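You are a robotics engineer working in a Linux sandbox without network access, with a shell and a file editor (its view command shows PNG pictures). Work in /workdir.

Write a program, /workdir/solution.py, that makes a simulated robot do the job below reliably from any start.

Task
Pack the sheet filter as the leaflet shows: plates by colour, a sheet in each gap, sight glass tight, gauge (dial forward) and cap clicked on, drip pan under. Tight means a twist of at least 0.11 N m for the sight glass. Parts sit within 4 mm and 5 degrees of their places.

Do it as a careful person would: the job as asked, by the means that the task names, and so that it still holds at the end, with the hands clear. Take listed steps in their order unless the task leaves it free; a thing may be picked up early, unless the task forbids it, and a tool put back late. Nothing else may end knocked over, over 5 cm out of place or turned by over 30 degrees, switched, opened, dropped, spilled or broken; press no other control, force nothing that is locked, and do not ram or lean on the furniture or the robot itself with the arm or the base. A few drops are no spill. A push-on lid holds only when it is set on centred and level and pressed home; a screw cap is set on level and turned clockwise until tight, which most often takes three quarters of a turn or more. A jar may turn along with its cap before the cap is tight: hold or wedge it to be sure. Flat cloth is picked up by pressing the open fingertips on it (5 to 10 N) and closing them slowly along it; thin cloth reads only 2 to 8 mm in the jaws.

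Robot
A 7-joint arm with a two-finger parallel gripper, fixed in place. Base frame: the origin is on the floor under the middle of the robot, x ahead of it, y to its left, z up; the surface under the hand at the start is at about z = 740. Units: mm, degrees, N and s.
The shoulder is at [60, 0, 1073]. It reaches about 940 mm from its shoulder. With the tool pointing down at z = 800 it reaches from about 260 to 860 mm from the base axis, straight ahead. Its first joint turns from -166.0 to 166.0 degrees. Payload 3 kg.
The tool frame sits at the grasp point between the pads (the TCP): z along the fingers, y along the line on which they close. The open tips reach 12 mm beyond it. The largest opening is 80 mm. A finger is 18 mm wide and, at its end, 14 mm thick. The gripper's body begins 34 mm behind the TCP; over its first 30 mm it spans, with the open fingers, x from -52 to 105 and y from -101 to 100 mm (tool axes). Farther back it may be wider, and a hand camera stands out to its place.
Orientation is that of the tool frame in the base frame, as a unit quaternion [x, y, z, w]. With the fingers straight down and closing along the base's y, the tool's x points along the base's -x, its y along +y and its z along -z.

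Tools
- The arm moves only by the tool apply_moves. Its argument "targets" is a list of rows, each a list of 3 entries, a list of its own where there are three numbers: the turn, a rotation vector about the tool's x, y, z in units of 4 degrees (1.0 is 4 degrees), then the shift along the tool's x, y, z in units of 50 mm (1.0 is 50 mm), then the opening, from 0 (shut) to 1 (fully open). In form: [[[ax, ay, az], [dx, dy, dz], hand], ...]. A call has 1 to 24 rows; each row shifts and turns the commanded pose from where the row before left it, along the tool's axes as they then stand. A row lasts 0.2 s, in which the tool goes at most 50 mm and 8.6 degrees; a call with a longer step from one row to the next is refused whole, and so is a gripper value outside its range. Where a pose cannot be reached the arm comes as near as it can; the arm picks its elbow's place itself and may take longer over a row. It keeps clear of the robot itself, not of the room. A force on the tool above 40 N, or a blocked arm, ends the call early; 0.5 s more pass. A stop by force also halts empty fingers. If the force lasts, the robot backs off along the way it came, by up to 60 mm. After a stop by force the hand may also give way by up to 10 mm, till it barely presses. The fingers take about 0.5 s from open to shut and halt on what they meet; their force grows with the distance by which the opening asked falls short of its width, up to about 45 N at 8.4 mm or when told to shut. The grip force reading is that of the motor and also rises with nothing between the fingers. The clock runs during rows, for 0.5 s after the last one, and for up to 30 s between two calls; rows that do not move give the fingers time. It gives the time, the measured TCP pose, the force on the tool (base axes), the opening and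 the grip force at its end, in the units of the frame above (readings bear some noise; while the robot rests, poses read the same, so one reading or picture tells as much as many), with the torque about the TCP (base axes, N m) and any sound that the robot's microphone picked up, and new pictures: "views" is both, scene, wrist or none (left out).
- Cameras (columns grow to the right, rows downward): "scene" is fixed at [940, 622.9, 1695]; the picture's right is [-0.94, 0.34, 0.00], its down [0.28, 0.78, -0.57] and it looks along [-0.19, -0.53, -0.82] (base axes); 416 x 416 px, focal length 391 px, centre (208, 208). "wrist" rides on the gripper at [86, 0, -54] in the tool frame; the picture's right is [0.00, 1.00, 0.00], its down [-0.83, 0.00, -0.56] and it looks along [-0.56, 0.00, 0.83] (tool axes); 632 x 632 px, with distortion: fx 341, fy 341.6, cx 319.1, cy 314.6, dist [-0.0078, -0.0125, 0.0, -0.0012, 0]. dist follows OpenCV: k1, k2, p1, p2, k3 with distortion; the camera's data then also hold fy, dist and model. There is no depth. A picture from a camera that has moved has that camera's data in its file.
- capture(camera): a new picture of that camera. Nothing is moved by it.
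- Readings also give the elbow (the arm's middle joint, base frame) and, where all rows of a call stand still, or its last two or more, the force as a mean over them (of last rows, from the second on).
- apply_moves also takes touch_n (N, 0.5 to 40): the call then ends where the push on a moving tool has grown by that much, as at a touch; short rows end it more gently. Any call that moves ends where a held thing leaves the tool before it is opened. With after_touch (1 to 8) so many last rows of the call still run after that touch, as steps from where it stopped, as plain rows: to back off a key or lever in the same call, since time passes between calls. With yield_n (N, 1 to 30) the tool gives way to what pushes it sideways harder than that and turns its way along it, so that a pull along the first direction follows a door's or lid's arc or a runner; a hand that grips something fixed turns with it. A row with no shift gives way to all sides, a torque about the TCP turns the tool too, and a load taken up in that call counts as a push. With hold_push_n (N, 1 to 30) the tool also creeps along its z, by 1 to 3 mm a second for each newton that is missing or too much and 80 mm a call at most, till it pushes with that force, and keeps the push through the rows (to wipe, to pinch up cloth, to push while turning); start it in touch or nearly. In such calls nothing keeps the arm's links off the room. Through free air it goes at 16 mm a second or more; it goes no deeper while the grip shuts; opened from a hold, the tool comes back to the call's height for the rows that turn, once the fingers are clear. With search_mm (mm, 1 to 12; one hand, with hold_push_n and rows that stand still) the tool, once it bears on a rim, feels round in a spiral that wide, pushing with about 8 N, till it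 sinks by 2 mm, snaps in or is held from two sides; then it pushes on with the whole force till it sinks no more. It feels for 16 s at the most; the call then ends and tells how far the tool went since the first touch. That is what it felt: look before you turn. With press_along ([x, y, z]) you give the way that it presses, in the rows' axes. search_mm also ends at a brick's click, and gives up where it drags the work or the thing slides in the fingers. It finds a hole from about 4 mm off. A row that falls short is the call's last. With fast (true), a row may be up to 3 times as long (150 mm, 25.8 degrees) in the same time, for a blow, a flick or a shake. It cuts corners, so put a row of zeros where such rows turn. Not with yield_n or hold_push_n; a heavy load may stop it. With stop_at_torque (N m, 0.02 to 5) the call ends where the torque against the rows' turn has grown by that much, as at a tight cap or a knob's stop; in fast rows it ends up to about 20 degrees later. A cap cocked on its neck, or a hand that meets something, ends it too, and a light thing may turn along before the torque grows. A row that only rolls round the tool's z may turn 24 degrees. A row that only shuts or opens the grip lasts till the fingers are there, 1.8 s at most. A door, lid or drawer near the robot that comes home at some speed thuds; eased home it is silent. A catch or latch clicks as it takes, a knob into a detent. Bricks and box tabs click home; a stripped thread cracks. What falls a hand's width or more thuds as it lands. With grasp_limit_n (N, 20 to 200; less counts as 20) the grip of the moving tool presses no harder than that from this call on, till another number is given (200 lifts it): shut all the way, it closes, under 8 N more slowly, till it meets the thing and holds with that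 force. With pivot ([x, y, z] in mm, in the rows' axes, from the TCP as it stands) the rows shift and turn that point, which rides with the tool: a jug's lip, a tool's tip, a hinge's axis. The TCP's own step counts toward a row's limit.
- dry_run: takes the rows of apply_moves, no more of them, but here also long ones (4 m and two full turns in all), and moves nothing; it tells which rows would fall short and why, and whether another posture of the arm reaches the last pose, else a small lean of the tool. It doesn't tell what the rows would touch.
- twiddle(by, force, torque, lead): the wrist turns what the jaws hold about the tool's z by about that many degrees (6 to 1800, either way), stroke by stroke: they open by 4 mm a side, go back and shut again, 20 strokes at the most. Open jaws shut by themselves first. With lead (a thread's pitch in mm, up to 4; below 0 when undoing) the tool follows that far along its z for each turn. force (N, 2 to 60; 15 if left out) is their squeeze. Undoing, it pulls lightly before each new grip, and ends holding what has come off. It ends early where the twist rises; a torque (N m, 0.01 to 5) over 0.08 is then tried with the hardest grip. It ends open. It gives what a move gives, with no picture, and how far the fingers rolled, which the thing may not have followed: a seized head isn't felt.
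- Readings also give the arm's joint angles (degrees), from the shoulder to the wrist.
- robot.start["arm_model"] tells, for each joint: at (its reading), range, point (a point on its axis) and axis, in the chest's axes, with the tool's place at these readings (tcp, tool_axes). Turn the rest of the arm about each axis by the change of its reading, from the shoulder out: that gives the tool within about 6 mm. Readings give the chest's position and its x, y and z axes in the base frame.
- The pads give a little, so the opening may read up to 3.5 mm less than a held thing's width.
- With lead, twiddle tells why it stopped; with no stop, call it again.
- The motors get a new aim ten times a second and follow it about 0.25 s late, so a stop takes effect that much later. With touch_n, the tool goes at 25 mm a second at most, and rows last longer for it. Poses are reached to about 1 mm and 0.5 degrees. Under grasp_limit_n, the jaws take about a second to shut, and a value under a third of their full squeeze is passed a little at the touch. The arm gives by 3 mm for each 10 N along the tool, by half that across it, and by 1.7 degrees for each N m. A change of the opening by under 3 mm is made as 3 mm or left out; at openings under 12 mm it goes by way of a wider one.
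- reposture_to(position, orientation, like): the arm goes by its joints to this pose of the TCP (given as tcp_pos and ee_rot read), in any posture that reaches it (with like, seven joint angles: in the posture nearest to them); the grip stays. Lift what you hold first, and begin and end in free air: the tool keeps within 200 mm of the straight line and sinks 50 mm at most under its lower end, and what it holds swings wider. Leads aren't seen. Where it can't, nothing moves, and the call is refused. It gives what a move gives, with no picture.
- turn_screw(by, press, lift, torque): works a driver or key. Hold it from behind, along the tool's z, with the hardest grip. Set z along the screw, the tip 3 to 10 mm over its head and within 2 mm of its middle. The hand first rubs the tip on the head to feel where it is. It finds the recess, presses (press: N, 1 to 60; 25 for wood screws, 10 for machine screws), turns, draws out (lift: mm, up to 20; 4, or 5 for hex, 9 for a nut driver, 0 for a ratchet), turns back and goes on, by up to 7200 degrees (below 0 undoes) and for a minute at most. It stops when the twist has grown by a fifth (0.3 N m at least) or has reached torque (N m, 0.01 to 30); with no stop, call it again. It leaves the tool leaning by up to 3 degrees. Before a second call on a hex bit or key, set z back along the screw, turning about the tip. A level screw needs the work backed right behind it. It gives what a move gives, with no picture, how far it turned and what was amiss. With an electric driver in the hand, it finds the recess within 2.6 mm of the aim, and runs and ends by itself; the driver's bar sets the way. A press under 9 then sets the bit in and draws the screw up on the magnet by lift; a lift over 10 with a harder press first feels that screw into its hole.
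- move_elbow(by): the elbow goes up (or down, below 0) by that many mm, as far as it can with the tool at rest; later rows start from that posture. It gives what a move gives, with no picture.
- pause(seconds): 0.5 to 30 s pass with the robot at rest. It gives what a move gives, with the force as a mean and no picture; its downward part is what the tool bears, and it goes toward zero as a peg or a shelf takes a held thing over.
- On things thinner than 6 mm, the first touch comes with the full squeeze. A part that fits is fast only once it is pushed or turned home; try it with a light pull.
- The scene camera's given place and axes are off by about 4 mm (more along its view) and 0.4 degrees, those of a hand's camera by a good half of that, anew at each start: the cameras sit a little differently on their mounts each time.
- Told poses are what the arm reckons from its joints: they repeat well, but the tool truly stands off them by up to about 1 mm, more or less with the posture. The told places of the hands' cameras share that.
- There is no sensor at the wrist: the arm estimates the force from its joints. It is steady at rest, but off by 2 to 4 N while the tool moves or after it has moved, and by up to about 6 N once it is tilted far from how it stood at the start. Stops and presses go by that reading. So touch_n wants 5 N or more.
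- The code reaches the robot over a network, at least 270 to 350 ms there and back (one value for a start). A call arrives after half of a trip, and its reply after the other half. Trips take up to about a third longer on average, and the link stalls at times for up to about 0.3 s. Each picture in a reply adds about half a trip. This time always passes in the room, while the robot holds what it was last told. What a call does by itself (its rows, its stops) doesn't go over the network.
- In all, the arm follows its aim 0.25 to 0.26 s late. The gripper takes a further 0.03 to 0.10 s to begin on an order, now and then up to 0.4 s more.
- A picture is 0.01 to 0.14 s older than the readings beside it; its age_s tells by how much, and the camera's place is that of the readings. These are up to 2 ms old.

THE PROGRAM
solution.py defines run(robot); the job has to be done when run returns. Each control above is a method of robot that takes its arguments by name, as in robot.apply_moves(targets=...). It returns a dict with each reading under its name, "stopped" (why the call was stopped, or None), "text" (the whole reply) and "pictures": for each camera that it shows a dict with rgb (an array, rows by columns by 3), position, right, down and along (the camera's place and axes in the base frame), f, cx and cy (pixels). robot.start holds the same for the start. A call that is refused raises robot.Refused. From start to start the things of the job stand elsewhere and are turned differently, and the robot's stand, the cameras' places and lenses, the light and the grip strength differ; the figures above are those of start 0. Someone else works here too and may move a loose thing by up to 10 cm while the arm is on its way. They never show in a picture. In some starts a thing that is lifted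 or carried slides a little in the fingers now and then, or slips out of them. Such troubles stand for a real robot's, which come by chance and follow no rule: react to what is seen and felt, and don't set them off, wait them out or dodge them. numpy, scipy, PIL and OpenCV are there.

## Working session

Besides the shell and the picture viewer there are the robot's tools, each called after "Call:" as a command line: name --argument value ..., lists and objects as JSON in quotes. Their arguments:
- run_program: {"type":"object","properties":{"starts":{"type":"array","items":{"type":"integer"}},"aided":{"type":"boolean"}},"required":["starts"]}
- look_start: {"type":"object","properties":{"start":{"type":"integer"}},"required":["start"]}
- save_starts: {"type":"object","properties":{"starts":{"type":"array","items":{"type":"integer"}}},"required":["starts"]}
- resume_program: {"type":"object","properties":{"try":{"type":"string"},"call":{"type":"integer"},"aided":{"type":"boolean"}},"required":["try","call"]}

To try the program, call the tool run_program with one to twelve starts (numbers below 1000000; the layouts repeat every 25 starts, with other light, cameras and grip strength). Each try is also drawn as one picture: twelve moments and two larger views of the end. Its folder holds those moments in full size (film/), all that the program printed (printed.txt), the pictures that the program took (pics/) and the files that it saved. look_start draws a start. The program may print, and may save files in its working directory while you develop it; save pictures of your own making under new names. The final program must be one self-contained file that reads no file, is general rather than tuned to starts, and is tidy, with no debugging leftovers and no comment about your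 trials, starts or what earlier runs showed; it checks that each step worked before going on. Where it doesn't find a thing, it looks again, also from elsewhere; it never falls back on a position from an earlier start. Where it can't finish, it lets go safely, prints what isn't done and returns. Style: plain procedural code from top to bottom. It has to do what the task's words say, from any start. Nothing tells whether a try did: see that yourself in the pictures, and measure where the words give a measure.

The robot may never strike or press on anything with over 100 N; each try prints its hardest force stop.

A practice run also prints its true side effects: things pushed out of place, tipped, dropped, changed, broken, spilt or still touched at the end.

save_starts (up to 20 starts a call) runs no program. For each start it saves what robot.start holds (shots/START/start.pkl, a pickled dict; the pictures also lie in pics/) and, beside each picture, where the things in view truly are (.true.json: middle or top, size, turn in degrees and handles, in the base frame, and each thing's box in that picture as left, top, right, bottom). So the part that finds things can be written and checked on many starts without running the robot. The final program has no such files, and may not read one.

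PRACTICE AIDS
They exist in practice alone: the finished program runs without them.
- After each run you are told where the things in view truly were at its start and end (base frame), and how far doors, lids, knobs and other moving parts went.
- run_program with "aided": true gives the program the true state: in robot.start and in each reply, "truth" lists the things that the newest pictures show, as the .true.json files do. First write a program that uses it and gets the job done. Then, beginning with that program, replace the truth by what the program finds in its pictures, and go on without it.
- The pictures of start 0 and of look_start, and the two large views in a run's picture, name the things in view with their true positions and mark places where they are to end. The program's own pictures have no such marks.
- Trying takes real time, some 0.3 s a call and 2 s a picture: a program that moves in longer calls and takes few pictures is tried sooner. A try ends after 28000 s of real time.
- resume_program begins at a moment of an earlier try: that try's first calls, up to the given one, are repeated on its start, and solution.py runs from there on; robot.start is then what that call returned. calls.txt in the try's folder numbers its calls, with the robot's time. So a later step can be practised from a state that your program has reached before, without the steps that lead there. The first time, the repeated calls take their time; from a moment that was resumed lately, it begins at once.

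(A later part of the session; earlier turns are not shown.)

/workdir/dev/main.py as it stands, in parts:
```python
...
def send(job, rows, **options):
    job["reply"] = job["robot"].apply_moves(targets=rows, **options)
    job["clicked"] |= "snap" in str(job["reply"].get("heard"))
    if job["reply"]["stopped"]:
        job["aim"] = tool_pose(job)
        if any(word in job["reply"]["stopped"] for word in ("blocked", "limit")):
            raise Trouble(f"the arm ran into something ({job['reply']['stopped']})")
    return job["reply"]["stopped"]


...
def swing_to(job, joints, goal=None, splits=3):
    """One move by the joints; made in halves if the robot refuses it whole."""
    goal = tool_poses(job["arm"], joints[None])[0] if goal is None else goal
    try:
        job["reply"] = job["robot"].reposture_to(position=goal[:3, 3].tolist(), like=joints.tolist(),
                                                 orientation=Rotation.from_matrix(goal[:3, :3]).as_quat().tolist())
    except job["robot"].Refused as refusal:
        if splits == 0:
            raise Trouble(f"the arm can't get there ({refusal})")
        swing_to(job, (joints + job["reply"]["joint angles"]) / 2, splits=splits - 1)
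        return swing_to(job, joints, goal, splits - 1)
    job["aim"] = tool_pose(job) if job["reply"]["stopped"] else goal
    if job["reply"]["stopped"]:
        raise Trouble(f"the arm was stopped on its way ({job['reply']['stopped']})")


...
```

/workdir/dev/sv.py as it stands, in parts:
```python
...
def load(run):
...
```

```bash
cd /workdir; sed -n '1440,1790p' solution.py
```

```text
    slide(job, pose(shift) @ start, 4, hold_push_n=8, **push)
    send(job, rest_rows(job, 5), hold_push_n=1, **push)
    job["aim"] = tool_pose(job)
    job["things"] = shifted(job, names, (job["aim"] - start)[:3, 3] * (1, 1, 0))["things"]
    slide(job, raised(job["aim"], 3))
    go_out(job, grip["aside"])


def set_aside(job, other, name, wanted, ease):
    """Sets another part down where it leaves a thing as easy to take as is hoped for."""
    locate(job, other)
    shape, T = job["things"][other]
    here = rate_grips(job, other, T, shape["grips"])
    ways = [(*link(here, rate_grips(job, other, stand, shape["grips"], need=2)), stand)
            for stand in free_stands(job, other)]
    for _, take, place, stand in sorted(ways, key=lambda way: way[0]):
        if take and ease_of(job | dict(things=job["things"] | {other: (shape, stand)}), name, wanted) >= ease:
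            return move(job, other, take, place, stand)
    raise Trouble(f"the {other} can't be set aside")


def make_room(job, name, goal):
    """Makes a thing easier to take: draws it, or its holder, along the table, or sets a part beside it aside.
    If none of that promises a hold, draws it towards open table."""
    wanted = rate_grips(job, name, goal, job["things"][name][0]["grips"], True)
    options = [(ease_of(shifted(job, on_top_of(job, base), shift), name, wanted), drag, base, grip, shift)
               for base in job["things"] if name in on_top_of(job, base) for grip, shift in plan_drags(job, base)]
    for other in [other for other in job["left"][-3:] if other != name and other in job["things"]]:
        without = job | dict(things={key: thing for key, thing in job["things"].items() if key != other})
        hope = 0.7 * ease_of(without, name, wanted)
        options.append((hope, set_aside, other, name, wanted, hope))
    ease = ease_of(job, name, wanted)
    options = [option for option in options if option[0] > ease] or [
        (gain, drag, name, grip, shift) for grip, shift in plan_drags(job, name)
        if (gain := openness(shifted(job, [name], shift), name) - openness(job, name)) > 1]
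    if not options:
        raise Trouble(f"there is no way to hold the {name}")
    _, action, *details = max(options, key=lambda option: option[0])
    action(job, *details)


def misplacement(job, name, goal):
    """How far a thing is from its place, and by what angle it is turned. Round things may face any way, and a sheet
    is judged by the part of it that shows."""
    shape, T = job["things"][name]
    angle = angle_between(T[:3, 2], goal[:3, 2]) if shape is GLASS or shape is CAP else apart(T, goal)[1]
    spot = 105 * Z if shape is SHEET else shape["middle"]
    return np.linalg.norm(carry(T, spot) - carry(goal, spot)), angle


def pan_on_its_way(job):
    """Whether the pan stands in line with the gap under the filter. Once it is well inside, the gap guides it."""
    local = inverse(on_filter(job, 0, 0, 0)) @ job["things"]["drip pan"][1]
    limit = 15 if local[1, 3] > -135 else 6
    return PAN_ENTRY - 8 < local[1, 3] < 0 and abs(local[0, 3]) < limit and abs(yaw_of(local)) < 0.7 * limit


def in_place(job, name, goal):
    distance, angle = misplacement(job, name, goal)
    return pan_on_its_way(job) if name == "drip pan" else distance < 3.2 and angle < 4


def bring(job, name, goal, finish, most_lean=180):
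    """Gets a thing to its place, beginning anew from wherever it is seen after anything goes wrong."""
    reason = f"the {name} is not seen in its place"
    for _ in range(10):
        fitted = finish in (slot_in, set_down)
        try:
            cost, take, place, target = plan_move(job, name, goal, most_lean)
            if np.isinf(cost):
                make_room(job, name, goal)
            elif target is not goal:
                move(job, name, take, place, target)
            else:
                move(job, name, take, place, goal, finish)
                fitted = True
                seen = name not in SHEETS and confirm(job, name, [take_picture(job)], (0.6,) * 5 + (2,), 0.4)
                if seen and in_place(job, name, goal):
                    job["things"][name] = job["things"][name][0], goal
                    return
        except Trouble as trouble:
            reason = str(trouble)
            let_go(job)
        locate(job, name)
        if fitted and in_place(job, name, goal):
            return
    raise Trouble(reason)


# ---------------------------------------------------------------- the steps

def slot_in(job, goal):
    """Lowers a plate into its slot, or a sheet into its gap."""
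    held, nudges = job["held"], ((0, 0), (0.9, 0), (-0.9, 0), (0, 2), (0, -2))
    if held["shape"] is SHEET:
        set_down(job, goal, nudges, ledge=TABLE + 146.5)
        held["pose"] = inverse(tool_pose(job)) @ goal
    else:
        set_down(job, goal, nudges, 5)


def press(job, rows, force, **options):
    """Pushes the held thing straight down with a steady force."""
    send(job, rest_rows(job, rows), hold_push_n=force, press_along=(-job["aim"][2, :3]).tolist(), **options)
    job["aim"] = tool_pose(job)
    check_hold(job)


def height_over(job, goal):
    return (tool_pose(job) @ job["held"]["pose"])[2, 3] - goal[2, 3]


def seat(job, goal):
    """Lowers the held thing onto its stud or into its socket, and feels round for that if it comes down on the rim."""
    for x, y in NUDGES:
        look_in_hand(job)
        if height_over(job, goal) > 10:
            slide(job, carrying(job, goal @ flat(x, y, 0), job["held"]["shape"]["lift"]))
            slide(job, carrying(job, goal @ flat(x, y, 0), 18), 15)
        feel_to(job, raised(job["aim"], min(0, 3 - height_over(job, goal))), 7)
        if height_over(job, goal) > 8:
            press(job, 12, 9, search_mm=4)
        if height_over(job, goal) < 8:
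            return
        slide(job, raised(job["aim"], 30), 15)
    raise Trouble(f"the {job['held']['name']} doesn't find its seat")


def click_on(job, goal):
    """Presses the held thing home till it clicks, or till it holds against a light pull."""
    for _ in range(3):
        job["clicked"] = False
        seat(job, goal)
        for force in (14, 22, 30):
            if not job["clicked"]:
                press(job, 8, force)
        press(job, 8, 1)
        if job["clicked"] or slide(job, raised(job["aim"], 8), 4, touch_n=6) and height_over(job, goal) < 2.5:
            return
        slide(job, raised(job["aim"], 30), 15)
    raise Trouble(f"the {job['held']['name']} doesn't click on")


def click_gauge_on(job, goal):
    """Once it has clicked, the gauge no longer turns. Held by its rim it may sit askew, so it is first set loosely
    into its socket and taken anew by its faces."""
    name, faces = "gauge", [grip for grip in GAUGE["grips"] if grip["thickness"] < 30]
    if job["held"]["thickness"] > 30:
        seat(job, goal)
        release(job)
        locate(job, name)
        ways = rate_grips(job, name, job["things"][name][1], faces)
        if not ways or misplacement(job, name, goal)[0] > 12:
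            raise Trouble("the gauge doesn't stay in its socket")
        take_hold(job, name, link(ways, ways)[1])
    if height_over(job, goal) < 10:
        look_in_hand(job)
        slide(job, carrying(job, goal, height_over(job, goal)), 1)
    click_on(job, goal)


def screw_on(job, goal):
    """Sets the sight glass on its stud and turns it clockwise till it has twice held against the full twist."""
    seat(job, goal)
    stops = 0
    for _ in range(6):
        job["reply"] = job["robot"].twiddle(by=720, force=20, torque=0.25, lead=1.6)
        job["aim"], job["hand"] = tool_pose(job), width(job) / 80
        stops = stops + 1 if "torque" in str(job["reply"]["stopped"]) else 0
        if stops == 2:
            return
    raise Trouble("the sight glass doesn't come tight")


def rate_strokes(job, grips, poses, need):
    """The cost of taking the pan from the first of its poses to each of the others, for grips of one opening.

    The hand has to be able to draw back anywhere on that way."""
    tools = poses @ np.array([grip["pose"] for grip in grips])[:, None]
    opening, asides = grips[0]["opening"], np.array([grip["aside"] for grip in grips])[:, None]
    along = rate_paths(job, tools, opening, ("drip pan",), need)
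    for distance in (8, 17, 34, 50):
        some = np.flatnonzero(np.isfinite(along[:, 2]))
        back = way_out(job, tools[some], distance, asides[some])
        along[some] = np.maximum(along[some], rate_paths(job, back, opening, ("drip pan",), need))
    return along[:, 1:]


def plan_stroke(job, travelled, need=1.0):
    """The grip, or the press of the fingers, that takes the pan furthest along its way under the filter, and how far.

    As the hand draws back it steps away from the filter, as far as the pan's front wall lets it."""
    start, best = job["things"]["drip pan"][1], (-np.inf, None, None)
    stops = np.linspace(travelled, PAN_HOME, int(abs(PAN_HOME - travelled) / 3) + 2)
    poses = np.array([start] + [on_filter(job, 0, y, 1) for y in stops])
    choice = [grip | dict(aside=12 if y < -50 else np.clip(y + 28, 0, 12))
              for grip in PAN["grips"] + PAN_PUSHES + pad_grips(job, "drip pan") for y in [grip["pose"][1, 3]]]
    for opening in {grip["opening"] for grip in choice}:
        alike = [grip for grip in choice if grip["opening"] == opening]
        for grips in (alike[k:k + 1000] for k in range(0, len(alike), 1000)):
            for grip, costs in zip(grips, rate_strokes(job, grips, poses, need)):
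                count = np.isfinite(costs).sum()
                merit = (count + 5 * (count == len(stops))) / (100 + costs[count - 1] + 2 * grip["cost"])
                if count > 1 and merit > best[0]:
                    best = merit, grip, stops[count - 1]
    if best[1] is None and need < -3:
        raise Trouble("there is no room to move the drip pan on")
    return best[1:] if best[1] else plan_stroke(job, travelled, need - 1.5)


def clear_entry(job):
    """Pushes the empty sheet holder a little aside if its end stands where the pan has to go in."""
    shape, T = job["things"]["sheet holder"]
    lane = np.vstack([carry(on_filter(job, 0, y, 0), PAN["at"]) for y in (PAN_ENTRY, PAN_ENTRY + 50)])
    gaps = [distance_to([(shape, T @ flat(-shift, 0, 0))], lane).min() for shift in range(40)]
    if gaps[0] > 4:
        return
    shift = next((shift for shift, gap in enumerate(gaps) if gap > 12), 40)
    paths = np.array([[drawn_back(T @ push), T @ push, T @ flat(-shift - 15, 0, 0) @ push] for push in HOLDER_PUSHES])
    cost = rate_paths(job, paths[:, :2], 0)[:, -1] + rate_paths(job, paths, 0, ("sheet holder",))[:, -1]
    if np.isinf(cost.min()):
        raise Trouble("the sheet holder is in the drip pan's way")
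    above, beside, end = paths[cost.argmin()]
    set_opening(job, 0)
    travel(job, above)
    if feel_to(job, beside) < 2.5:
        job["things"]["sheet holder"] = shape, T @ flat(feel_to(job, end, 12) - shift, 0, 0)
    slide(job, pose(8 * T[:3, 0]) @ drawn_back(job["aim"], 4))
    go_out(job)


def fetch_pan(job):
    bring(job, "drip pan", on_filter(job, 0, PAN_ENTRY, 0), set_down)


def fittings_bar_pan(job):
    """Whether the gauge and the sight glass, once they are on, would keep the arm from fetching the pan."""
    fitted = {name: (shape, on_filter(job, *PLACES[name]))
              for name, shape in (("gauge", GAUGE), ("sight glass", GLASS), ("cap", CAP))}
    later = job | dict(things=job["things"] | fitted)
    ends = job["things"]["drip pan"][1], on_filter(job, 0, PAN_ENTRY, 0)
    return np.isinf(link(*[rate_grips(later, "drip pan", T, PAN["grips"], need=3) for T in ends])[0])


def make_stroke(job, grip, end):
    """Moves the pan along its way: held in the jaws, drawn by the fingers pressed on it, or pushed by its knob."""
    name, goal = "drip pan", on_filter(job, 0, end, 0)
    missing = (goal - job["things"][name][1])[:3, 3] * (1, 1, 0)
    if grip["thickness"]:
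        take_hold(job, name, grip)
        slide(job, carrying(job, goal @ flat(0, -missing @ goal[:3, 1], 1.5)), 5)
        feel_to(job, carrying(job, goal, 1.5))
        slide(job, raised(job["aim"], -1.5))
        release(job)
    elif grip["opening"] == PAD_OPENING:
        drag(job, name, grip, missing)
    else:
        close_in(job, name, grip)
        feel_to(job, goal @ grip["pose"])
        job["things"][name] = PAN, tool_pose(job) @ inverse(grip["pose"])
        go_out(job, grip["aside"])


def slide_pan_under(job):
    """Sets the pan down in front of the filter and moves it in, changing the hold as often as the room demands."""
    name, slack, reason = "drip pan", 1, "the drip pan doesn't go under"
    locate(job, name)
    for _ in range(30):
        travelled = (inverse(on_filter(job, 0, 0, 0)) @ job["things"][name][1])[1, 3]
        try:
            if not pan_on_its_way(job):
                fetch_pan(job)
                continue
            if travelled > PAN_HOME - min(slack, 3):
                return
            grip, end = plan_stroke(job, travelled)
            make_stroke(job, grip, end)
            slack += 0.4 * (end > PAN_HOME - 1)
            if confirm(job, name, [take_picture(job)], (4, 4, 0, 0, 0, 3), 0.55, PAN["doubts"]):
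                continue
        except Trouble as trouble:
            reason, slack = str(trouble), slack + 0.4
            if job["held"]:
                release(job)
            let_go(job)
        locate(job, name)
    raise Trouble(reason)


def fit_part(job, name):
    """One step of the leaflet."""
    goal = on_filter(job, *PLACES[name])
    if name in PLATES + SHEETS:
        bring(job, name, goal, slot_in, most_lean=40)
    elif name == "gauge":
        clear_entry(job)
        if fittings_bar_pan(job):
            locate(job, "drip pan")
            fetch_pan(job)
        locate(job, "sight glass")
        locate(job, name)
        bring(job, name, goal, click_gauge_on)
    elif name == "sight glass":
        locate(job, name)
        bring(job, name, goal, screw_on, most_lean=0)
    elif name == "cap":
        job["things"].setdefault(name, (CAP, job["things"]["board"][1] @ flat(0, 70, 7)))
        locate(job, name)
        bring(job, name, goal, click_on, most_lean=60)
    else:
        slide_pan_under(job)


def insist(job, step, *details):
    """Does a step. If it fails, frees the hand and does it once more."""
    try:
        step(job, *details)
    except (Trouble, job["robot"].Refused):
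        let_go(job)
        step(job, *details)


def run(robot):
    start = robot.start
    job = dict(robot=robot, reply=start, arm=make_arm(start), things={}, homes={}, floor=TABLE + 265, held=None,
               hand=1.0, clicked=False, hindered=[], correction=np.eye(4), left=list(PLACES))
    rest = job["aim"] = tool_pose(job)
    job["mount"] = inverse(rest) @ camera_pose(start["pictures"]["wrist"])
    job["balance"] = white_balance(start["pictures"]["wrist"])
    try:
        insist(job, survey)
        while job["left"]:
            insist(job, fit_part, job["left"][0])
            job["left"].pop(0)
        print("The filter is packed.")
    except (Trouble, robot.Refused) as trouble:
        print(f"Stopped: {trouble}. Not done: {', '.join(job['left'])}.")
    try:
        if job["held"]:
            let_go(job)
        insist(job, travel, raised(rest, 60))
    except (Trouble, robot.Refused) as trouble:
        print(f"The hand stays where it is: {trouble}.")
```

```bash
cd /workdir; sed -n '312,400p' runs/058_start115/calls.txt | tr '\n' ';' | sed 's/apply_moves/mv/g; s/reposture_to/rp/g; s/capture/CAP/g'; echo; ls runs/058_start115/pics | sort -n | sed -n '150,260p' | tr '\n' ' '; cat runs/058_start115/pics/$(ls runs/058_start115/pics | sort -n | grep json | sed -n 90p) | head -c 600
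```

```text
312 690.3 s mv;313 691.8 s mv;314 694.3 s mv;315 696.8 s mv;316 697.9 s mv;317 699.3 s mv;318 701.0 s mv;319 701.3 s CAP;320 703.3 s mv;321 707.3 s rp;322 707.7 s CAP;323 711.4 s rp;324 711.8 s CAP;325 715.1 s mv;326 718.6 s rp;327 719.0 s CAP;328 720.2 s mv;329 722.3 s mv;330 723.8 s mv;331 725.3 s mv;332 727.1 s rp;333 728.2 s mv;334 729.7 s mv;335 731.4 s mv;336 733.1 s mv;337 738.9 s rp;338 739.3 s CAP;339 743.0 s rp;340 743.4 s CAP;341 746.7 s rp;342 747.0 s CAP;343 754.3 s rp;344 754.6 s CAP;345 757.7 s rp;346 758.0 s CAP;347 761.1 s rp;348 761.5 s CAP;349 769.9 s rp;350 770.2 s CAP;351 773.2 s rp;352 773.5 s CAP;353 776.5 s rp;354 776.9 s CAP;355 779.8 s rp;356 780.2 s CAP;357 783.3 s rp;358 783.7 s CAP;359 786.6 s rp;360 787.0 s CAP;361 800.0 s rp;362 800.3 s CAP;363 803.2 s rp;364 803.5 s CAP;365 806.4 s rp;366 806.8 s CAP;367 809.8 s rp;368 810.1 s CAP;369 813.2 s rp;370 813.5 s CAP;371 816.7 s rp;372 817.0 s CAP;373 830.0 s rp;374 830.3 s CAP;375 834.0 s rp;376 834.4 s CAP;377 837.3 s mv;378 840.9 s rp;379 841.2 s CAP;380 843.7 s mv;381 845.8 s mv;382 851.7 s rp;383 852.2 s CAP;384 855.8 s rp;385 856.1 s CAP;386 859.3 s rp;387 859.7 s CAP;388 866.2 s rp;389 866.6 s CAP;390 870.1 s rp;391 870.6 s CAP;392 873.7 s mv;393 877.2 s rp;394 877.5 s CAP;395 880.0 s mv;396 881.6 s mv;397 887.5 s rp;398 887.8 s CAP;399 891.6 s rp;400 892.0 s CAP;
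360_wrist.png 362_wrist.json 362_wrist.png 366_wrist.json 366_wrist.png 377_wrist.json 377_wrist.png 379_wrist.json 379_wrist.png 381_wrist.json 381_wrist.png 384_wrist.json 384_wrist.png 386_wrist.json 386_wrist.png 388_wrist.json 388_wrist.png 390_wrist.json 390_wrist.png 392_wrist.json 392_wrist.png 394_wrist.json 394_wrist.png 396_wrist.json 396_wrist.png 398_wrist.json 398_wrist.png 400_wrist.json 400_wrist.png 403_wrist.json 403_wrist.png 405_wrist.json 405_wrist.png 407_wrist.json 407_wrist.png 409_wrist.json 409_wrist.png 411_wrist.json 411_wrist.png 413_wrist.json 413_wrist.png 415_wrist.json 415_wrist.png 417_wrist.json 417_wrist.png 420_wrist.json 420_wrist.png 425_wrist.json 425_wrist.png 427_wrist.json 427_wrist.png 429_wrist.json 429_wrist.png 431_wrist.json 431_wrist.png 433_wrist.json 433_wrist.png 436_wrist.json 436_wrist.png 440_wrist.json 440_wrist.png 443_wrist.json 443_wrist.png 445_wrist.json 445_wrist.png 447_wrist.json 447_wrist.png 449_wrist.json 449_wrist.png 452_wrist.json 452_wrist.png 456_wrist.json 456_wrist.png 458_wrist.json 458_wrist.png 460_wrist.json 460_wrist.png 463_wrist.json 463_wrist.png 465_wrist.json 465_wrist.png 468_wrist.json 468_wrist.png 472_wrist.json 472_wrist.png 474_wrist.json 474_wrist.png 476_wrist.json 476_wrist.png 478_wrist.json 478_wrist.png 480_wrist.json 480_wrist.png 483_wrist.json 483_wrist.png 488_wrist.json 488_wrist.png 490_wrist.json 490_wrist.png 492_wrist.json 492_wrist.png 494_wrist.json 494_wrist.png 496_wrist.json 496_wrist.png 499_wrist.json 499_wrist.png 503_wrist.json 503_wrist.png 505_wrist.json 505_wrist.png {"position": [473.9, 413.5, 1071.2], "right": [-0.1399, 0.9902, 0.0025], "down": [0.8193, 0.1144, 0.5619], "along": [0.5561, 0.0806, -0.8272], "f": 341.0, "cx": 319.1, "cy": 314.6, "fy": 341.6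, "dist": [-0.0078, -0.0125, 0.0, -0.0012, 0], "model": "radial", "age_s": 0.049}
```

```bash
cd /workdir; sed -n '520,1085p' solution.py | head -c 29500
```

```text
            break
        last = left
        slide(job, between(goal, start, min(1, (left + 4) / apart(start, goal)[0])))
    return left


def back_off(job):
    """Moves the empty hand a short way, to where it has the most room."""
    here, ways = tool_pose(job), unit(np.mgrid[-1:2, -1:2, -1:2].reshape(3, -1).T)
    poses = np.array([pose(distance * way) @ here for way in ways for distance in (8, 16, 24, 32)])
    joints, reached = solve_joints(job["arm"], poses, np.tile(job["reply"]["joint angles"], (len(poses), 1)), 14)
    room = np.where(reached, clearance(job, joints, width(job)), -np.inf).reshape(-1, 4)
    merit = np.minimum(room, 20).mean(1) + room.min(1).clip(None, 0) - ways @ here[:3, 2]
    job["aim"] = here
    feel_to(job, poses[4 * merit.argmax() + 3], 15)


def carried_points(job):
    """Points on the held thing, as it is and as it may come to hang, in the tool frame."""
    if not job["held"]:
        return None
    shape = job["held"]["shape"]
    points = np.vstack([shape["corners"][::1 + len(shape["corners"]) // 40], shape["at"][:50]])
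    return carry(job["held"]["pose"], np.vstack([points - sag * Z for sag in {0, shape["sag"]}]))


def spare_room(job, route):
    """By how much each place of a route is wider than wanted; less is wanted near the route's ends."""
    joints = np.vstack([np.linspace(a, b, int(np.abs(b - a).max() / 1.5) + 3) for a, b in zip(route, route[1:])])
    room = clearance(job, joints, width(job), load=carried_points(job))
    gone = np.r_[0, np.linalg.norm(np.diff(tool_poses(job["arm"], joints)[:, :3, 3], axis=0), axis=1).cumsum()]
    return room - np.minimum(22, np.minimum(room[0] + 0.2 * gone, room[-1] + 0.2 * (gone[-1] - gone)))


def tightened(job, route):
    """A detour, pulled as straight as the room allows."""
    for share in (1, 0.5, 0.5, 0.5, 0.25, 0.25, 0.25):
        for k in range(1, len(route) - 1):
            trial = route.copy()
            trial[k] += share * ((route[k - 1] + route[k + 1]) / 2 - route[k])
            if spare_room(job, trial).min() > -3:
                route = trial
    return route


def plan_route(job, goal):
    """Postures by way of which the arm gets to a posture: straight, swung up from the shoulder, or by a detour."""
    start, up, dice = np.array(job["reply"]["joint angles"]), -np.eye(7)[1], np.random.default_rng(0)
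    routes = [[start, goal]]
    for lift in (2, 4, 6, 9, 13, 18, 26, 38):
        routes += [[start, (start + goal) / 2 + lift * up, goal], [start, goal + lift * up, goal],
                   [start, start + lift * up, goal], [start, start + lift * up, goal + lift * up, goal]]
    detour = start + np.outer((0, 0.02, 0.1, 0.9, 0.98, 1), goal - start) + np.outer((0, 1, 8, 8, 1, 0), up)
    low, high = job["arm"]["limits"].T
    least, spare = np.inf, None
    for attempt in range(600):
        route = np.array(routes[attempt] if attempt < len(routes) else detour)
        if attempt >= len(routes):
            route[dice.integers(1, 5)] += dice.uniform(0.2, 1.5) * dice.normal(size=7) * (5, 4, 0, 7, 3, 6, 6)
        if not ((low < route) & (route < high)).all():
            continue
        room = spare_room(job, route)
        if room.min() > -3:
            return list((route if attempt < len(routes) else tightened(job, route))[1:])
        if attempt >= len(routes) and np.square(np.minimum(room, 0)).sum() < least:
            detour, least, spare = route, np.square(np.minimum(room, 0)).sum(), room.min()
    if spare is None or spare < -9:
        raise Trouble("there is no free way for the arm")
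    return list(detour[1:])


def swing_to(job, joints, goal=None, splits=3):
    """One move by the joints; made in halves if the robot refuses it whole."""
    goal = tool_poses(job["arm"], joints[None])[0] if goal is None else goal
    try:
        job["reply"] = job["robot"].reposture_to(position=goal[:3, 3].tolist(), like=joints.tolist(),
                                                 orientation=Rotation.from_matrix(goal[:3, :3]).as_quat().tolist())
    except job["robot"].Refused as refusal:
        if splits == 0:
            raise Trouble(f"the arm can't get there ({refusal})")
        swing_to(job, (joints + job["reply"]["joint angles"]) / 2, splits=splits - 1)
        return swing_to(job, joints, goal, splits - 1)
    job["aim"] = tool_pose(job) if job["reply"]["stopped"] else goal
    if job["reply"]["stopped"]:
        raise Trouble(f"the arm was stopped on its way ({job['reply']['stopped']})")


def travel(job, goal):
    """Brings the tool to a pose, clear of all that is known to be on the table."""
    joints, reached = solve_joints(job["arm"], goal[None], plain_postures(job["arm"], goal[None]), 30)
    if not reached[0]:
        raise Trouble("a pose is out of reach")
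    route = plan_route(job, joints[0])
    for stop in route:
        swing_to(job, stop, goal if stop is route[-1] else None)


# ---------------------------------------------------------------- pictures

def white_balance(picture):
    """Curves for red, green and blue that undo a strong colour cast, from a picture that shows much of the table.

    They are cut off together, so that what is overexposed looks white."""
    pixels = picture["rgb"][:len(picture["rgb"]) * 3 // 5].reshape(-1, 3) + 3.0
    cast, tones = np.median(np.diff(np.log(pixels)), 0) - (-0.21, -0.25), np.arange(256.0)[:, None]
    if np.abs(cast).max() < 0.22:
        return np.float32(tones * (1, 1, 1))
    gains = np.exp(-np.cumsum([0, *(0.85 * cast)]))
    return np.float32(np.minimum(tones * gains / gains.min(), (255, 235, 215)))


def camera_pose(picture):
    axes = np.array([picture["right"], picture["down"], picture["along"]], float).T
    return pose(picture["position"], Rotation.from_matrix(axes).as_matrix())


def make_view(picture, correction, balance):
    told, image = camera_pose(picture), cv2.GaussianBlur(balance[picture["rgb"], np.arange(3)], (0, 0), 0.7)
    image *= 190 / np.percentile(image.max(2), 85)
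    return dict(told=told, eye=told @ correction, image=image, size=len(image), blind=[],
                focal=np.array([picture["f"], picture.get("fy", picture["f"])]),
                centre=np.array([picture["cx"], picture["cy"]]) - 0.5, distortion=picture.get("dist", [0] * 5))


def finger_shape(opening):
    solids = [box(-22, 22, -104, 104, -110, -32)]
    for s in (-1, 1):
        inner = s * opening / 2
        solids += [box(-10.5, 10.5, inner - s, inner + s * 15.5, -11, 13.5),
                   np.vstack([box(-10.5, 10.5, inner + s * 5, inner + s * 17, -9, -8),
                              box(-13, 13, inner + s * 12, inner + s * 28, -26, -25)]),
                   box(-13, 13, inner + s * 6, inner + s * 28, -40, -23)]
    return make_shape([(None, corners) for corners in solids], 100)


def take_picture(job):
    reply = job["robot"].capture(camera="wrist")
    view = make_view(reply["pictures"]["wrist"], job["correction"], job["balance"])
    view["tool"] = view["told"] @ inverse(job["mount"])
    view["blind"] = [(finger_shape(width(job)), view["tool"])]
    return view


def project(view, points):
    points, eye = np.asarray(points), view["eye"]
    x, y, depth = eye[:3, :3].T @ (points.reshape(-1, 3) - eye[:3, 3]).T
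    x, y = np.clip(np.array([x, y]) / np.maximum(depth, 1), -1.6, 1.6)
    k1, k2, p1, p2, k3 = view["distortion"]
    r = x * x + y * y
    scale = 1 + r * (k1 + r * (k2 + r * k3)) + 2 * (p1 * y + p2 * x)
    pixels = np.array([x * scale + p2 * r, y * scale + p1 * r]).T * view["focal"] + view["centre"]
    return pixels.reshape(points.shape[:-1] + (2,))


def look_at(job, target, distances, bearing=0, pitch=65, name=None):
    """Takes a picture of a point from the best pose near the wanted distance, bearing and pitch.

    The bearing is that of the camera's gaze, counted from the direction in which the arm reaches. Given the name
    of a thing, poses from which other things hide it are avoided. For a point that is out of reach, a nearer one
    has to do."""
    target = np.asarray(target, float)
    outward = np.degrees(np.arctan2(*(target - job["arm"]["point"][0])[1::-1]))
    poses, penalty = [], []
    for rank, distance in enumerate(distances):
        for aside in (0, -20, 20, -45, 45, -75, 75):
            for steeper in (0, -12, 12, -24, -36):
                gaze = turn(Z, outward + bearing + aside) @ turn(Y, pitch + steeper)
                axes = gaze @ np.array([Y, Z, X]).T @ turn(X, -9)
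                poses.append([pose(target - distance * gaze[:, 0], axes) @ inverse(job["mount"])])
                penalty.append(12 * rank + 0.4 * abs(aside) + 0.7 * abs(steeper))
    cost = rate_paths(job, poses, width(job), need=20)[:, 0] + penalty
    if np.isinf(cost.min()):
        nearer = job["arm"]["point"][0] * (1, 1, 0) + turn(Z, outward) @ (600, 0, TABLE + 100) - target
        if np.linalg.norm(nearer) < 60:
            raise Trouble("there is no pose to look from")
        return look_at(job, target + 60 * unit(nearer), distances, bearing, pitch, name)
    for k in np.flatnonzero(np.isfinite(cost)) if name else ():
        shape, T = job["things"][name]
        marks, eye = carry(T, shape["at"][:60]), (poses[k][0] @ job["mount"])[:3, 3]
        seen = ~np.any([hidden(other, place, marks, eye) for other, place in others_than(job, name)], 0)
        cost[k] -= 40 * np.log(seen.mean() + 0.02)
    travel(job, poses[cost.argmin()][0])
    return take_picture(job)


# ---------------------------------------------------------------- fitting models to pictures

def sample(image, pixels):
    spots = pixels.reshape(len(pixels), -1, 2).astype(np.float32)
    values = [cv2.remap(image, spots[k:k + 30000], None, cv2.INTER_LINEAR, borderMode=cv2.BORDER_REPLICATE)
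              for k in range(0, len(spots), 30000)]
    return np.concatenate(values).reshape(pixels.shape[:-1] + image.shape[2:])


def hidden(shape, T, points, eye):
    """Which points the thing hides from the eye."""
    points, eye = carry(inverse(T), points), carry(inverse(T), eye)
    covered = np.zeros(len(points), bool)
    sight = unit(points - eye)
    near = np.flatnonzero(np.linalg.norm(np.cross(shape["middle"] - eye, sight), axis=1) < shape["radius"])
    for faces in shape["faces"] if len(near) else ():
        here = points[near] @ faces[:, :3].T + faces[:, 3] + 0.3
        there = faces[:, :3] @ eye + faces[:, 3] + 0.3
        share = here / (here - there + 1e-12)
        enters = np.where(here > there, share, 0).max(1)
        leaves = np.where(here < there, share, 1).min(1)
        covered[near] |= np.maximum(enters, 0) < np.minimum(leaves, 1)
    return covered


def in_sight(view, points, things):
    pixels = project(view, points)
    seen = ((pixels > 5) & (pixels < view["size"] - 6)).all(1) & (carry(inverse(view["eye"]), points)[:, 2] > 15)
    for shape, T in [*view["blind"], *things]:
        seen[seen] = ~hidden(shape, T, points[seen], view["eye"][:3, 3])
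    return seen


def outline(view, shape, T, others):
    """Points and directions of the thing's edges that the picture should show."""
    sight = unit(carry(inverse(T), view["eye"][:3, 3]) - shape["at"])
    f1, f2 = (sight * shape["n1"]).sum(1), (sight * shape["n2"]).sum(1)
    sharp = (shape["n1"] * shape["n2"]).sum(1) < 0.9
    picked = np.flatnonzero((f1 * f2 < 0) | (sharp & (np.minimum(f1, f2) > 0.12)))
    picked = picked[in_sight(view, carry(T, shape["at"][picked]), [(shape, T), *others])]
    return carry(T, shape["at"][picked]), shape["along"][picked] @ T[:3, :3].T


def find_edges(view, points, along, reach):
    """For each point: the way to the nearest edge in pixels, its weight, and pixels gained per mm of shift."""
    pixels = project(view, points)
    tangent = unit(project(view, points + along) - pixels)
    normal = tangent[:, ::-1] * (1, -1)
    steps = np.arange(-reach - 1.5, reach + 1.51, 0.5)
    line = pixels[:, None] + steps[:, None] * normal[:, None]
    profile = sum(sample(view["image"], line + s * tangent[:, None]) for s in (-1.5, 0, 1.5)) / 3
    slope = np.linalg.norm(profile[:, 2:] - profile[:, :-2], axis=2)
    left, middle, right, steps = slope[:, :-2], slope[:, 1:-1], slope[:, 2:], steps[2:-2]
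    merit = np.where((middle >= left) & (middle > right), np.sqrt(middle) * np.exp(-(steps / reach) ** 2), 0)
    best = np.arange(len(pixels)), merit.argmax(1)
    a, b, c = left[best], middle[best], right[best]
    offset = steps[best[1]] + 0.25 * np.clip((a - c) / np.minimum(a - 2 * b + c, -1e-6), -2, 2)
    weight = np.where(merit[best] > 0, np.clip((b - 2.5) / 10, 0, 1), 0)
    gain = np.stack([((project(view, points + 0.1 * e) - pixels) * normal).sum(1) * 10 for e in np.eye(3)], 1)
    return offset, weight, gain


def refine(views, shape, T, others, play, reaches=(6, 4, 3, 2, 2), axes=np.eye(3), camera_play=(0,) * 6):
    """Fits a pose to the pictures. Gives it, and the share of its edges that were found in place.

    play tells how far the thing may shift along and turn about the given axes, camera_play the same
    for the camera on its mount."""
    scale = np.r_[play, camera_play] * np.tile(np.repeat([1, np.pi / 180], 3), 2)
    total, share = np.zeros(12), 0.0
    for reach in reaches:
        middle, rows = carry(T, shape["middle"]), []
        for view in views:
            points, along = outline(view, shape, T, others)
            if len(points):
                offset, weight, gain = find_edges(view, points, along, reach)
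                eye = view["eye"]
                rows.append(np.c_[gain @ axes, np.cross(points - middle, gain) @ axes, -gain @ eye[:3, :3],
                                  -np.cross(points - eye[:3, 3], gain) @ eye[:3, :3], offset, weight])
        if sum(map(len, rows)) < 12:
            return T, 0.0
        rows = np.vstack(rows)
        rates, offset, weight, step = rows[:, :12] * scale, rows[:, 12], rows[:, 13], np.zeros(12)
        for _ in range(5):
            trust = weight / (1 + ((offset - rates @ step) / (0.3 * reach)) ** 2)
            step = np.linalg.solve(rates.T * trust @ rates + 4 * np.eye(12), rates.T * trust @ offset - 4 * total)
        share = (weight * (np.abs(offset - rates @ step) < 1.2)).mean()
        total, step = total + step, step * scale
        swing = Rotation.from_rotvec(axes @ step[3:6]).as_matrix()
        T = pose(middle + axes @ step[:3], swing) @ pose(-middle) @ T
        for view in views:
            view["eye"] = view["eye"] @ pose(step[6:9], Rotation.from_rotvec(step[9:]).as_matrix())
    return T, share


# ---------------------------------------------------------------- searching pictures

def ramp(values, low, high):
    return np.clip((values - low) / (high - low), 0, 1)


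def as_bytes(maps):
    return np.array([np.uint8(255 * values + 0.5) for values in maps])


def colour_maps(image):
    """How much each pixel looks like each colour. Hues and brightness are counted from those of the table's wood."""
    r, g, b = np.moveaxis(np.log(image + 3), 2, 0)
    wood = (np.abs(g - r + 0.35) < 0.25) & (np.abs(b - g + 0.35) < 0.27) & (r > 4.1)
    wood[len(image) * 2 // 3:] = False
    green, blue, light = [tone - (np.median(tone[wood]) if wood.mean() > 0.05 else usual)
                          for tone, usual in ((g - r, -0.28), (b - g, -0.33), (g, 4.9))]
    maps = dict(green=ramp(green, 0.26, 0.38) * ramp(blue, 0.42, 0.3),
                red=ramp(green, -0.03, -0.18) * ramp(blue - green, 0.25, 0.4),
                blue=ramp(blue, 0.36, 0.48) * ramp(green, 0.25, 0.4),
                grey=ramp(green + blue, 0.1, 0.28) * ramp(green, 0.45, 0.33) * ramp(light, -1.2, -0.7)
                * ramp(blue, -0.06, 0.04),
                yellow=ramp(green - blue, 0.15, 0.35) * ramp(light, -0.1, 0.2),
                brass=ramp(green - blue, 0.12, 0.35),
                pale=ramp(green, -0.02, 0.07) * ramp(green - blue, 0.0, 0.1) * ramp(light, -0.4, -0.1),
                brown=ramp(green, 0.0, -0.15) * ramp(light, -0.2, -0.6))
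    maps["wood"] = 1 - np.maximum.reduce([maps[c] for c in ("green", "blue", "grey", "pale")])
    maps["white"] = maps["grey"] * ramp(light, -0.45, -0.1)
    maps["black"] = (ramp(light - 0.45 * maps["grey"], -0.55, -0.9)
                     * (1 - np.maximum.reduce([maps[c] for c in ("green", "red", "blue")])))
    return as_bytes([maps[colour] for colour in COLOURS])


def edge_maps(image):
    """For twelve directions, how clearly an edge runs that way at or near each pixel."""
    dy, dx = np.gradient(image, axis=(0, 1))
    c, s = (dx * dx - dy * dy).sum(2), (2 * dx * dy).sum(2)
    square = np.hypot(c, s) + 1e-6
    strength = ramp(np.sqrt(square), 2.5, 9)
    agreement = (-(c * np.cos(t) + s * np.sin(t)) / square for t in np.arange(12) * np.pi / 6)
    return as_bytes(cv2.blur(cv2.dilate(np.float32(strength * ramp(a, 0.6, 0.93)), np.ones((3, 3))), (3, 3))
                    for a in agreement)


def prepare(view, things):
    """Adds to a view what a search needs: its maps, and which pixels show neither the hand nor a known thing."""
    if "colours" not in view:
        view.update(colours=colour_maps(view["image"]), edges=edge_maps(view["image"]))
    free = view["free"] = np.zeros((view["size"],) * 2, np.uint8)
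    free[1:-1, 1:-1] = 1
    for shape, T in [*view["blind"], *things]:
        for _, corners in shape["solids"]:
            pixels = project(view, carry(T, np.vstack(corners[:, None] + corners) / 2))
            cv2.fillConvexPoly(free, cv2.convexHull(pixels.astype(np.int32)), 0)


def read_maps(view, maps, layer, pixels, counted):
    """The mean of the maps' values at the counted pixels that are free, and the share of them that is free."""
    column, row = np.moveaxis(np.clip(pixels + 0.5, 0, view["size"] - 1).astype(int), -1, 0)
    free = counted & (view["free"][row, column] > 0)
    values = view[maps][layer, row, column] / 255
    return (values * free).sum(1) / (free.sum(1) + 0.1), free.sum(1) / (counted.sum(1) + 0.1)


def agreed(values, weights):
    """A mean over views that is high only if none of them speaks against it, and enough of them show the thing."""
    total = np.sum(weights, 0)
    mean = np.exp((np.log(np.add(values, 0.1)) * weights).sum(0) / (total + 1e-6)) - 0.1
    return mean * ramp(total / min(len(weights), 2), 0.1, 0.7)


def rate_poses(views, shape, axes, places, rough=False):
    """How well colours and edges in the pictures agree with the thing, turned by axes, at each of the places."""
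    values, weights = [], []
    picked = np.linspace(0, len(shape["spots"]) - 1, 40 if rough else 150).astype(int)
    spots, normals = shape["spots"][picked] @ axes.T, shape["normals"][picked] @ axes.T
    colours = shape["colours"][picked]
    beside = colours == COLOURS.index("wood")
    at, along, n1, n2 = [shape[key][:700] @ axes.T for key in ("at", "along", "n1", "n2")]
    for view in views:
        sight = unit(view["eye"][:3, 3] - places - axes @ shape["middle"])
        pixels, facing = project(view, places[:, None] + spots), sight @ normals.T > 0.15
        value, weight = read_maps(view, "colours", colours, pixels, facing & ~beside)
        if (colours != colours[0]).any():
            value = np.sqrt(value * read_maps(view, "colours", colours, pixels, facing & (colours == colours[0]))[0])
        if beside.any():
            bare, share = read_maps(view, "colours", colours, pixels, facing & beside)
            value *= 1 - (1 - bare) * ramp(share, 0, 0.3)
        if not rough:
            f1, f2 = sight @ n1.T, sight @ n2.T
            shown = (f1 * f2 < 0) | (((n1 * n2).sum(1) < 0.9) & (np.minimum(f1, f2) > 0.12))
            some = np.flatnonzero(shown.mean(0) > 0.15)[:90]
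            pixels = project(view, places[:, None] + at[some])
            run = project(view, places[:, None] + at[some] + along[some]) - pixels
            layer = np.round(np.arctan2(run[..., 1], run[..., 0]) * 12 / np.pi).astype(int) % 12
            value *= 0.3 + 0.7 * read_maps(view, "edges", layer, pixels, shown[:, some])[0]
        values.append(value)
        weights.append(weight ** 2)
    return agreed(values, weights)


def colour_share(views, shape, T, others):
    """How much of the thing's surface in sight has the right colour."""
    points, normals, values, weights = carry(T, shape["spots"]), shape["normals"] @ T[:3, :3].T, [], []
    own = shape["colours"] != COLOURS.index("wood")
    for view in views:
        if "colours" not in view:
            prepare(view, [])
        facing = (unit(view["eye"][:3, 3] - points) * normals).sum(1) > 0.15
        facing &= ~hidden(shape, T, points, view["eye"][:3, 3])
        seen = facing & in_sight(view, points, others)
        column, row = np.round(project(view, points[seen])).astype(int).T
        values.append(view["colours"][shape["colours"][seen], row, column].sum() / 255 / (seen.sum() + 0.1))
        weights.append((seen & own).sum() / ((facing & own).sum() + 0.1))
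    return agreed(values, weights)


def propose(views, shape, centre, reach, others, count):
    """The likeliest poses of a thing that lies in one of its rests, turned any way, within reach of a point."""
    solid = [(other, T) for other, T in others if "holder" not in other]
    for view in views:
        prepare(view, solid)
    step = np.clip(shape["radius"] / 14, 5, 14)
    grid = np.mgrid[-reach:reach:step, -reach:reach:step, :1].reshape(3, -1).T
    grid = grid[np.linalg.norm(grid, axis=1) < reach] + (centre[0], centre[1], TABLE)
    probes = np.mgrid[-1:2, -1:2, :1].reshape(3, -1).T * shape["radius"] * 0.3
    found = []
    for rest, span in shape["rests"]:
        middle = carry(rest, shape["middle"])
        pixels = [project(view, grid[:, None] + middle[2] * Z + probes) for view in views]
        tint = agreed(*zip(*[read_maps(view, "colours", shape["colours"][0], at, np.ones(at.shape[:2], bool))
                             for view, at in zip(views, pixels)]))
        likely = grid[np.argsort(-tint)[:min(2500, (tint > 0.05).sum())]]
        for yaw in np.arange(0, span, np.degrees(1.5 * step / shape["radius"])) if len(likely) else ():
            T = flat(0, 0, 0, yaw) @ pose(-middle * (1, 1, 0)) @ rest
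            places = likely[np.argsort(-rate_poses(views, shape, T[:3, :3], likely + T[:3, 3], rough=True))[:120]]
            rating = rate_poses(views, shape, T[:3, :3], places + T[:3, 3])
            found += [(rating[k], pose(places[k]) @ T) for k in np.argsort(-rating)[:count]]
    kept = []
    for _, T in sorted(found, key=lambda pair: -pair[0]):
        marks = carry(T, shape["at"][:40])
        gaps = [np.linalg.norm(marks - other, axis=1).max() for _, other in kept]
        alike = sum(np.linalg.norm((marks - other).mean(0)) < 0.5 * shape["radius"] for _, other in kept)
        if min(gaps, default=np.inf) > 2.5 * step and alike < count / 2 and distance_to(solid, marks).min() > -step:
            kept.append((T, marks))
        if len(kept) == count:
            break
    return [T for T, _ in kept]


def fit(views, shape, T, others, play=None):
    """Refines a pose. Gives how well the thing then fits the pictures, and the pose."""
    reaches = (10, 7, 4, 3, 2) if shape["radius"] > 120 else (7, 5, 3, 2, 2)
    T, share = refine(views, shape, T, others, play or shape["play"], reaches)
    return share * colour_share(views, shape, T, others), T


def best_of(found):
    return max(found, key=lambda pair: pair[0], default=(0.0, None))


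def search(views, shape, centre, reach, others, count=14):
    """How well the thing fits the pictures at the best of its likely poses, and that pose."""
    found = [fit(views, shape, T, others) for T in propose(views, shape, centre, reach, others, count)]
    hops = np.clip(shape["radius"] / 16, 2.5, 9) * np.array(ways_round(30))
    for doubts, ring in ((shape["doubts"], []), ([], hops[::2]), ([], hops[1::2])):
        rating, T = best_of(found)
        if rating > 0.1:
            guesses = [T @ doubt for doubt in doubts] + [pose(turn(Z, yaw_of(T)) @ hop) @ T for hop in ring]
            found += [fit(views, shape, guess, others) for guess in guesses]
    return best_of(found)


# ---------------------------------------------------------------- finding the things

def others_than(job, *names):
    return [thing for name, thing in job["things"].items() if name not in names]


def middle_of(job, name):
    shape, T = job["things"][name]
    return carry(T, shape["middle"])


def on_filter(job, x, y, z, yaw=0):
    return job["things"]["filter"][1] @ flat(x, y, z, yaw)


def facing_front(job, T):
    """Of the two poses that a thing which looks the same from both ends may have, the one that faces as the filter."""
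    return T @ flat(0, 0, 0, 180 * (angle_between(T[:3, 0], on_filter(job, 0, 0, 0)[:3, 0]) > 90))


def look_round(job, target, distances, bearings, pitch=65, name=None):
    return [look_at(job, target, distances, bearing, pitch, name) for bearing in bearings]


def calibrate(job, views, T, reaches):
    """Fits the filter's pose together with the hand camera's seat on its mount."""
    T, _ = refine(views, FILTER, T, others_than(job, "filter"), FILTER["play"], reaches,
                  camera_play=(3, 3, 5, 0.4, 0.4, 0.4))
    job["correction"] = inverse(views[0]["told"]) @ views[0]["eye"]
    job["things"]["filter"] = FILTER, T


def find_filter(job):
    """Sweeps the table from high up, then looks at the filter from three sides. Gives these three pictures.

    Which end is which shows in the gauge's socket and the sight glass's stud."""
    views, foot = [], job["arm"]["point"][0] * (1, 1, 0) + TABLE * Z
    for bearings in ((30, 0, -30), (-60, 60), (90, -90), (45, 15, -15, -45)):
        views += [look_at(job, foot + 600 * turn(Z, bearing)[:, 0], (500, 560), pitch=68) for bearing in bearings]
        rating, T = search(views, FILTER, foot + 400 * X, 750, [])
        if rating < 0.12:
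            continue
        views += look_round(job, carry(T, 80 * Z), (330, 380, 430), (0, -75, 75))
        calibrate(job, views, search(views[-3:], FILTER, T[:3, 3], 60, [])[1], (12, 8, 6, 4, 3, 2, 2))
        ways = [fit(views[-3:], FILTER, on_filter(job, 0, 0, 0, yaw), []) for yaw in (0, 180)]
        ports = [refine(views[-3:], PORTS, T, [(FILTER, T)], (0.3, 0.3, 0.3, 0, 0, 0.1), (3, 2))[1] for _, T in ways]
        rating, T = ways[np.argmax(ports)]
        if rating > 0.25 and abs(ports[0] - ports[1]) > 0.1:
            calibrate(job, views, T, (4, 3, 2, 2))
            return views[-3:]
    raise Trouble("the filter is not to be seen")


def find(job, name, shape, views, centre, reach):
    """Searches the pictures for a thing. If it isn't in them, looks again from elsewhere and searches more widely."""
    others, close = others_than(job, name), (230, 280, 350, 430, 480)
    rating, T = search(views, shape, centre, reach, others)
    for attempt in range(3):
        if rating > 0.33:
            break
        if attempt == 0:
            fresh = look_round(job, centre if rating < 0.15 else carry(T, shape["middle"]), close, (-60, 0, 60), 75)
        else:
            reach += 150
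            fresh = [view for way in ways_round(120) for view in look_round(
                job, centre + 0.4 * reach * turn(Z, 60 * attempt) @ way, close[2:], (-30, 30))]
        rating, T = best_of([(rating, T), search(fresh, shape, centre, reach, others, 20)])
    if rating < 0.25:
        raise Trouble(f"the {name} is not to be seen")
    job["things"][name] = shape, T


def find_row(job, row, names, views, centre):
    """Finds a holder with its flat things."""
    find(job, names[0], row, views, centre, 450)
    T = job["things"][names[0]][1]
    for name, (shape, place) in zip(names, row["parts"]):
        job["homes"][name] = facing_front(job, T @ place)
        job["things"][name] = shape, job["homes"][name]


def survey(job):
    """Finds the filter, what stands round it and the parts. The hand stays high until the tall things are known."""
    views = find_filter(job)
    inlet_side, outlet_side = on_filter(job, -250, 0, 40)[:3, 3], on_filter(job, 320, 0, 0)[:3, 3]
    views += look_round(job, inlet_side, (430, 480), (0,)) + look_round(job, outlet_side, (450, 500), (0, -50, 50))
    with suppress(Trouble):
        find(job, "leaflet", LEAFLET, views, middle_of(job, "filter"), 550)
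    find_row(job, PLATE_ROW, ["plate holder"] + PLATES, views, inlet_side)
    find_row(job, SHEET_ROW, ["sheet holder"] + SHEETS, views, inlet_side)
    find(job, "drip pan", PAN, views, outlet_side, 450)
    with suppress(Trouble):
        find(job, "stave rack", RACK, views[-3:], outlet_side, 380)
    job["floor"] = TABLE + 100

    views += [look_at(job, on_filter(job, x, 0, 110)[:3, 3], (200, 240, 290), bearing, pitch)
              for x, bearing, pitch in ((60, 60, 45), (0, 0, 80), (-60, -60, 45))]
    calibrate(job, views, on_filter(job, 0, 0, 0), (4, 3, 2, 2))
    views = views[4:7] + look_round(job, outlet_side, (280, 330, 380), (-60, 0, 60), 70)
    for name, shape in (("gauge", GAUGE), ("sight glass", GLASS), ("board", BOARD)):
        find(job, name, shape, views, outlet_side, 230)
    job["things"]["board"] = BOARD, facing_front(job, job["things"]["board"][1])
    rating, T = search(views, CAP, outlet_side, 230, others_than(job))
    if rating > 0.2:
        job["things"]["cap"] = CAP, T
    job["floor"] = TABLE


# ---------------------------------------------------------------- choosing grips

def drawn_back(tools, distance=50):
    return tools @ pose(-distance * Z)
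```

```bash
cd /workdir; cat > /tmp/g1.py <<'E'
import sys,glob,json
from PIL import Image, ImageDraw
d='runs/058_start115/pics/'
fs=sorted(glob.glob(d+'*_wrist.png'),key=lambda f:int(f.split('/')[-1].split('_')[0]))
fs=[f for f in fs if 340<=int(f.split('/')[-1].split('_')[0])<=440][:20]
W=Image.new('RGB',(5*400,4*400))
for k,f in enumerate(fs):
    im=Image.open(f).resize((400,400)); j=json.load(open(f[:-3]+'json'))
    ImageDraw.Draw(im).text((5,5),f.split('/')[-1]+str(j['position']),fill='yellow'); W.paste(im,(k%5*400,k//5*400))
W.save('view/a.png')
E
python3 /tmp/g1.py; ls -t runs | head -12 | tr '\n' ' '; for s in 110 111 112 113 114 115 116 117 118 119; do stat -c "%y $s" runs/058_start$s/film.png; done
```

```text
058_start115 058_start119 058_start111 058_start114 058_start113 058_start117 058_start110 058_start118 058_start116 058_start112 057_start1161 057_start1164 1970-01-01 00:00:00.000000000 +0000 110
1970-01-01 00:00:00.000000000 +0000 111
1970-01-01 00:00:00.000000000 +0000 112
1970-01-01 00:00:00.000000000 +0000 113
1970-01-01 00:00:00.000000000 +0000 114
1970-01-01 00:00:00.000000000 +0000 115
1970-01-01 00:00:00.000000000 +0000 116
1970-01-01 00:00:00.000000000 +0000 117
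1970-01-01 00:00:00.000000000 +0000 118
1970-01-01 00:00:00.000000000 +0000 119
```

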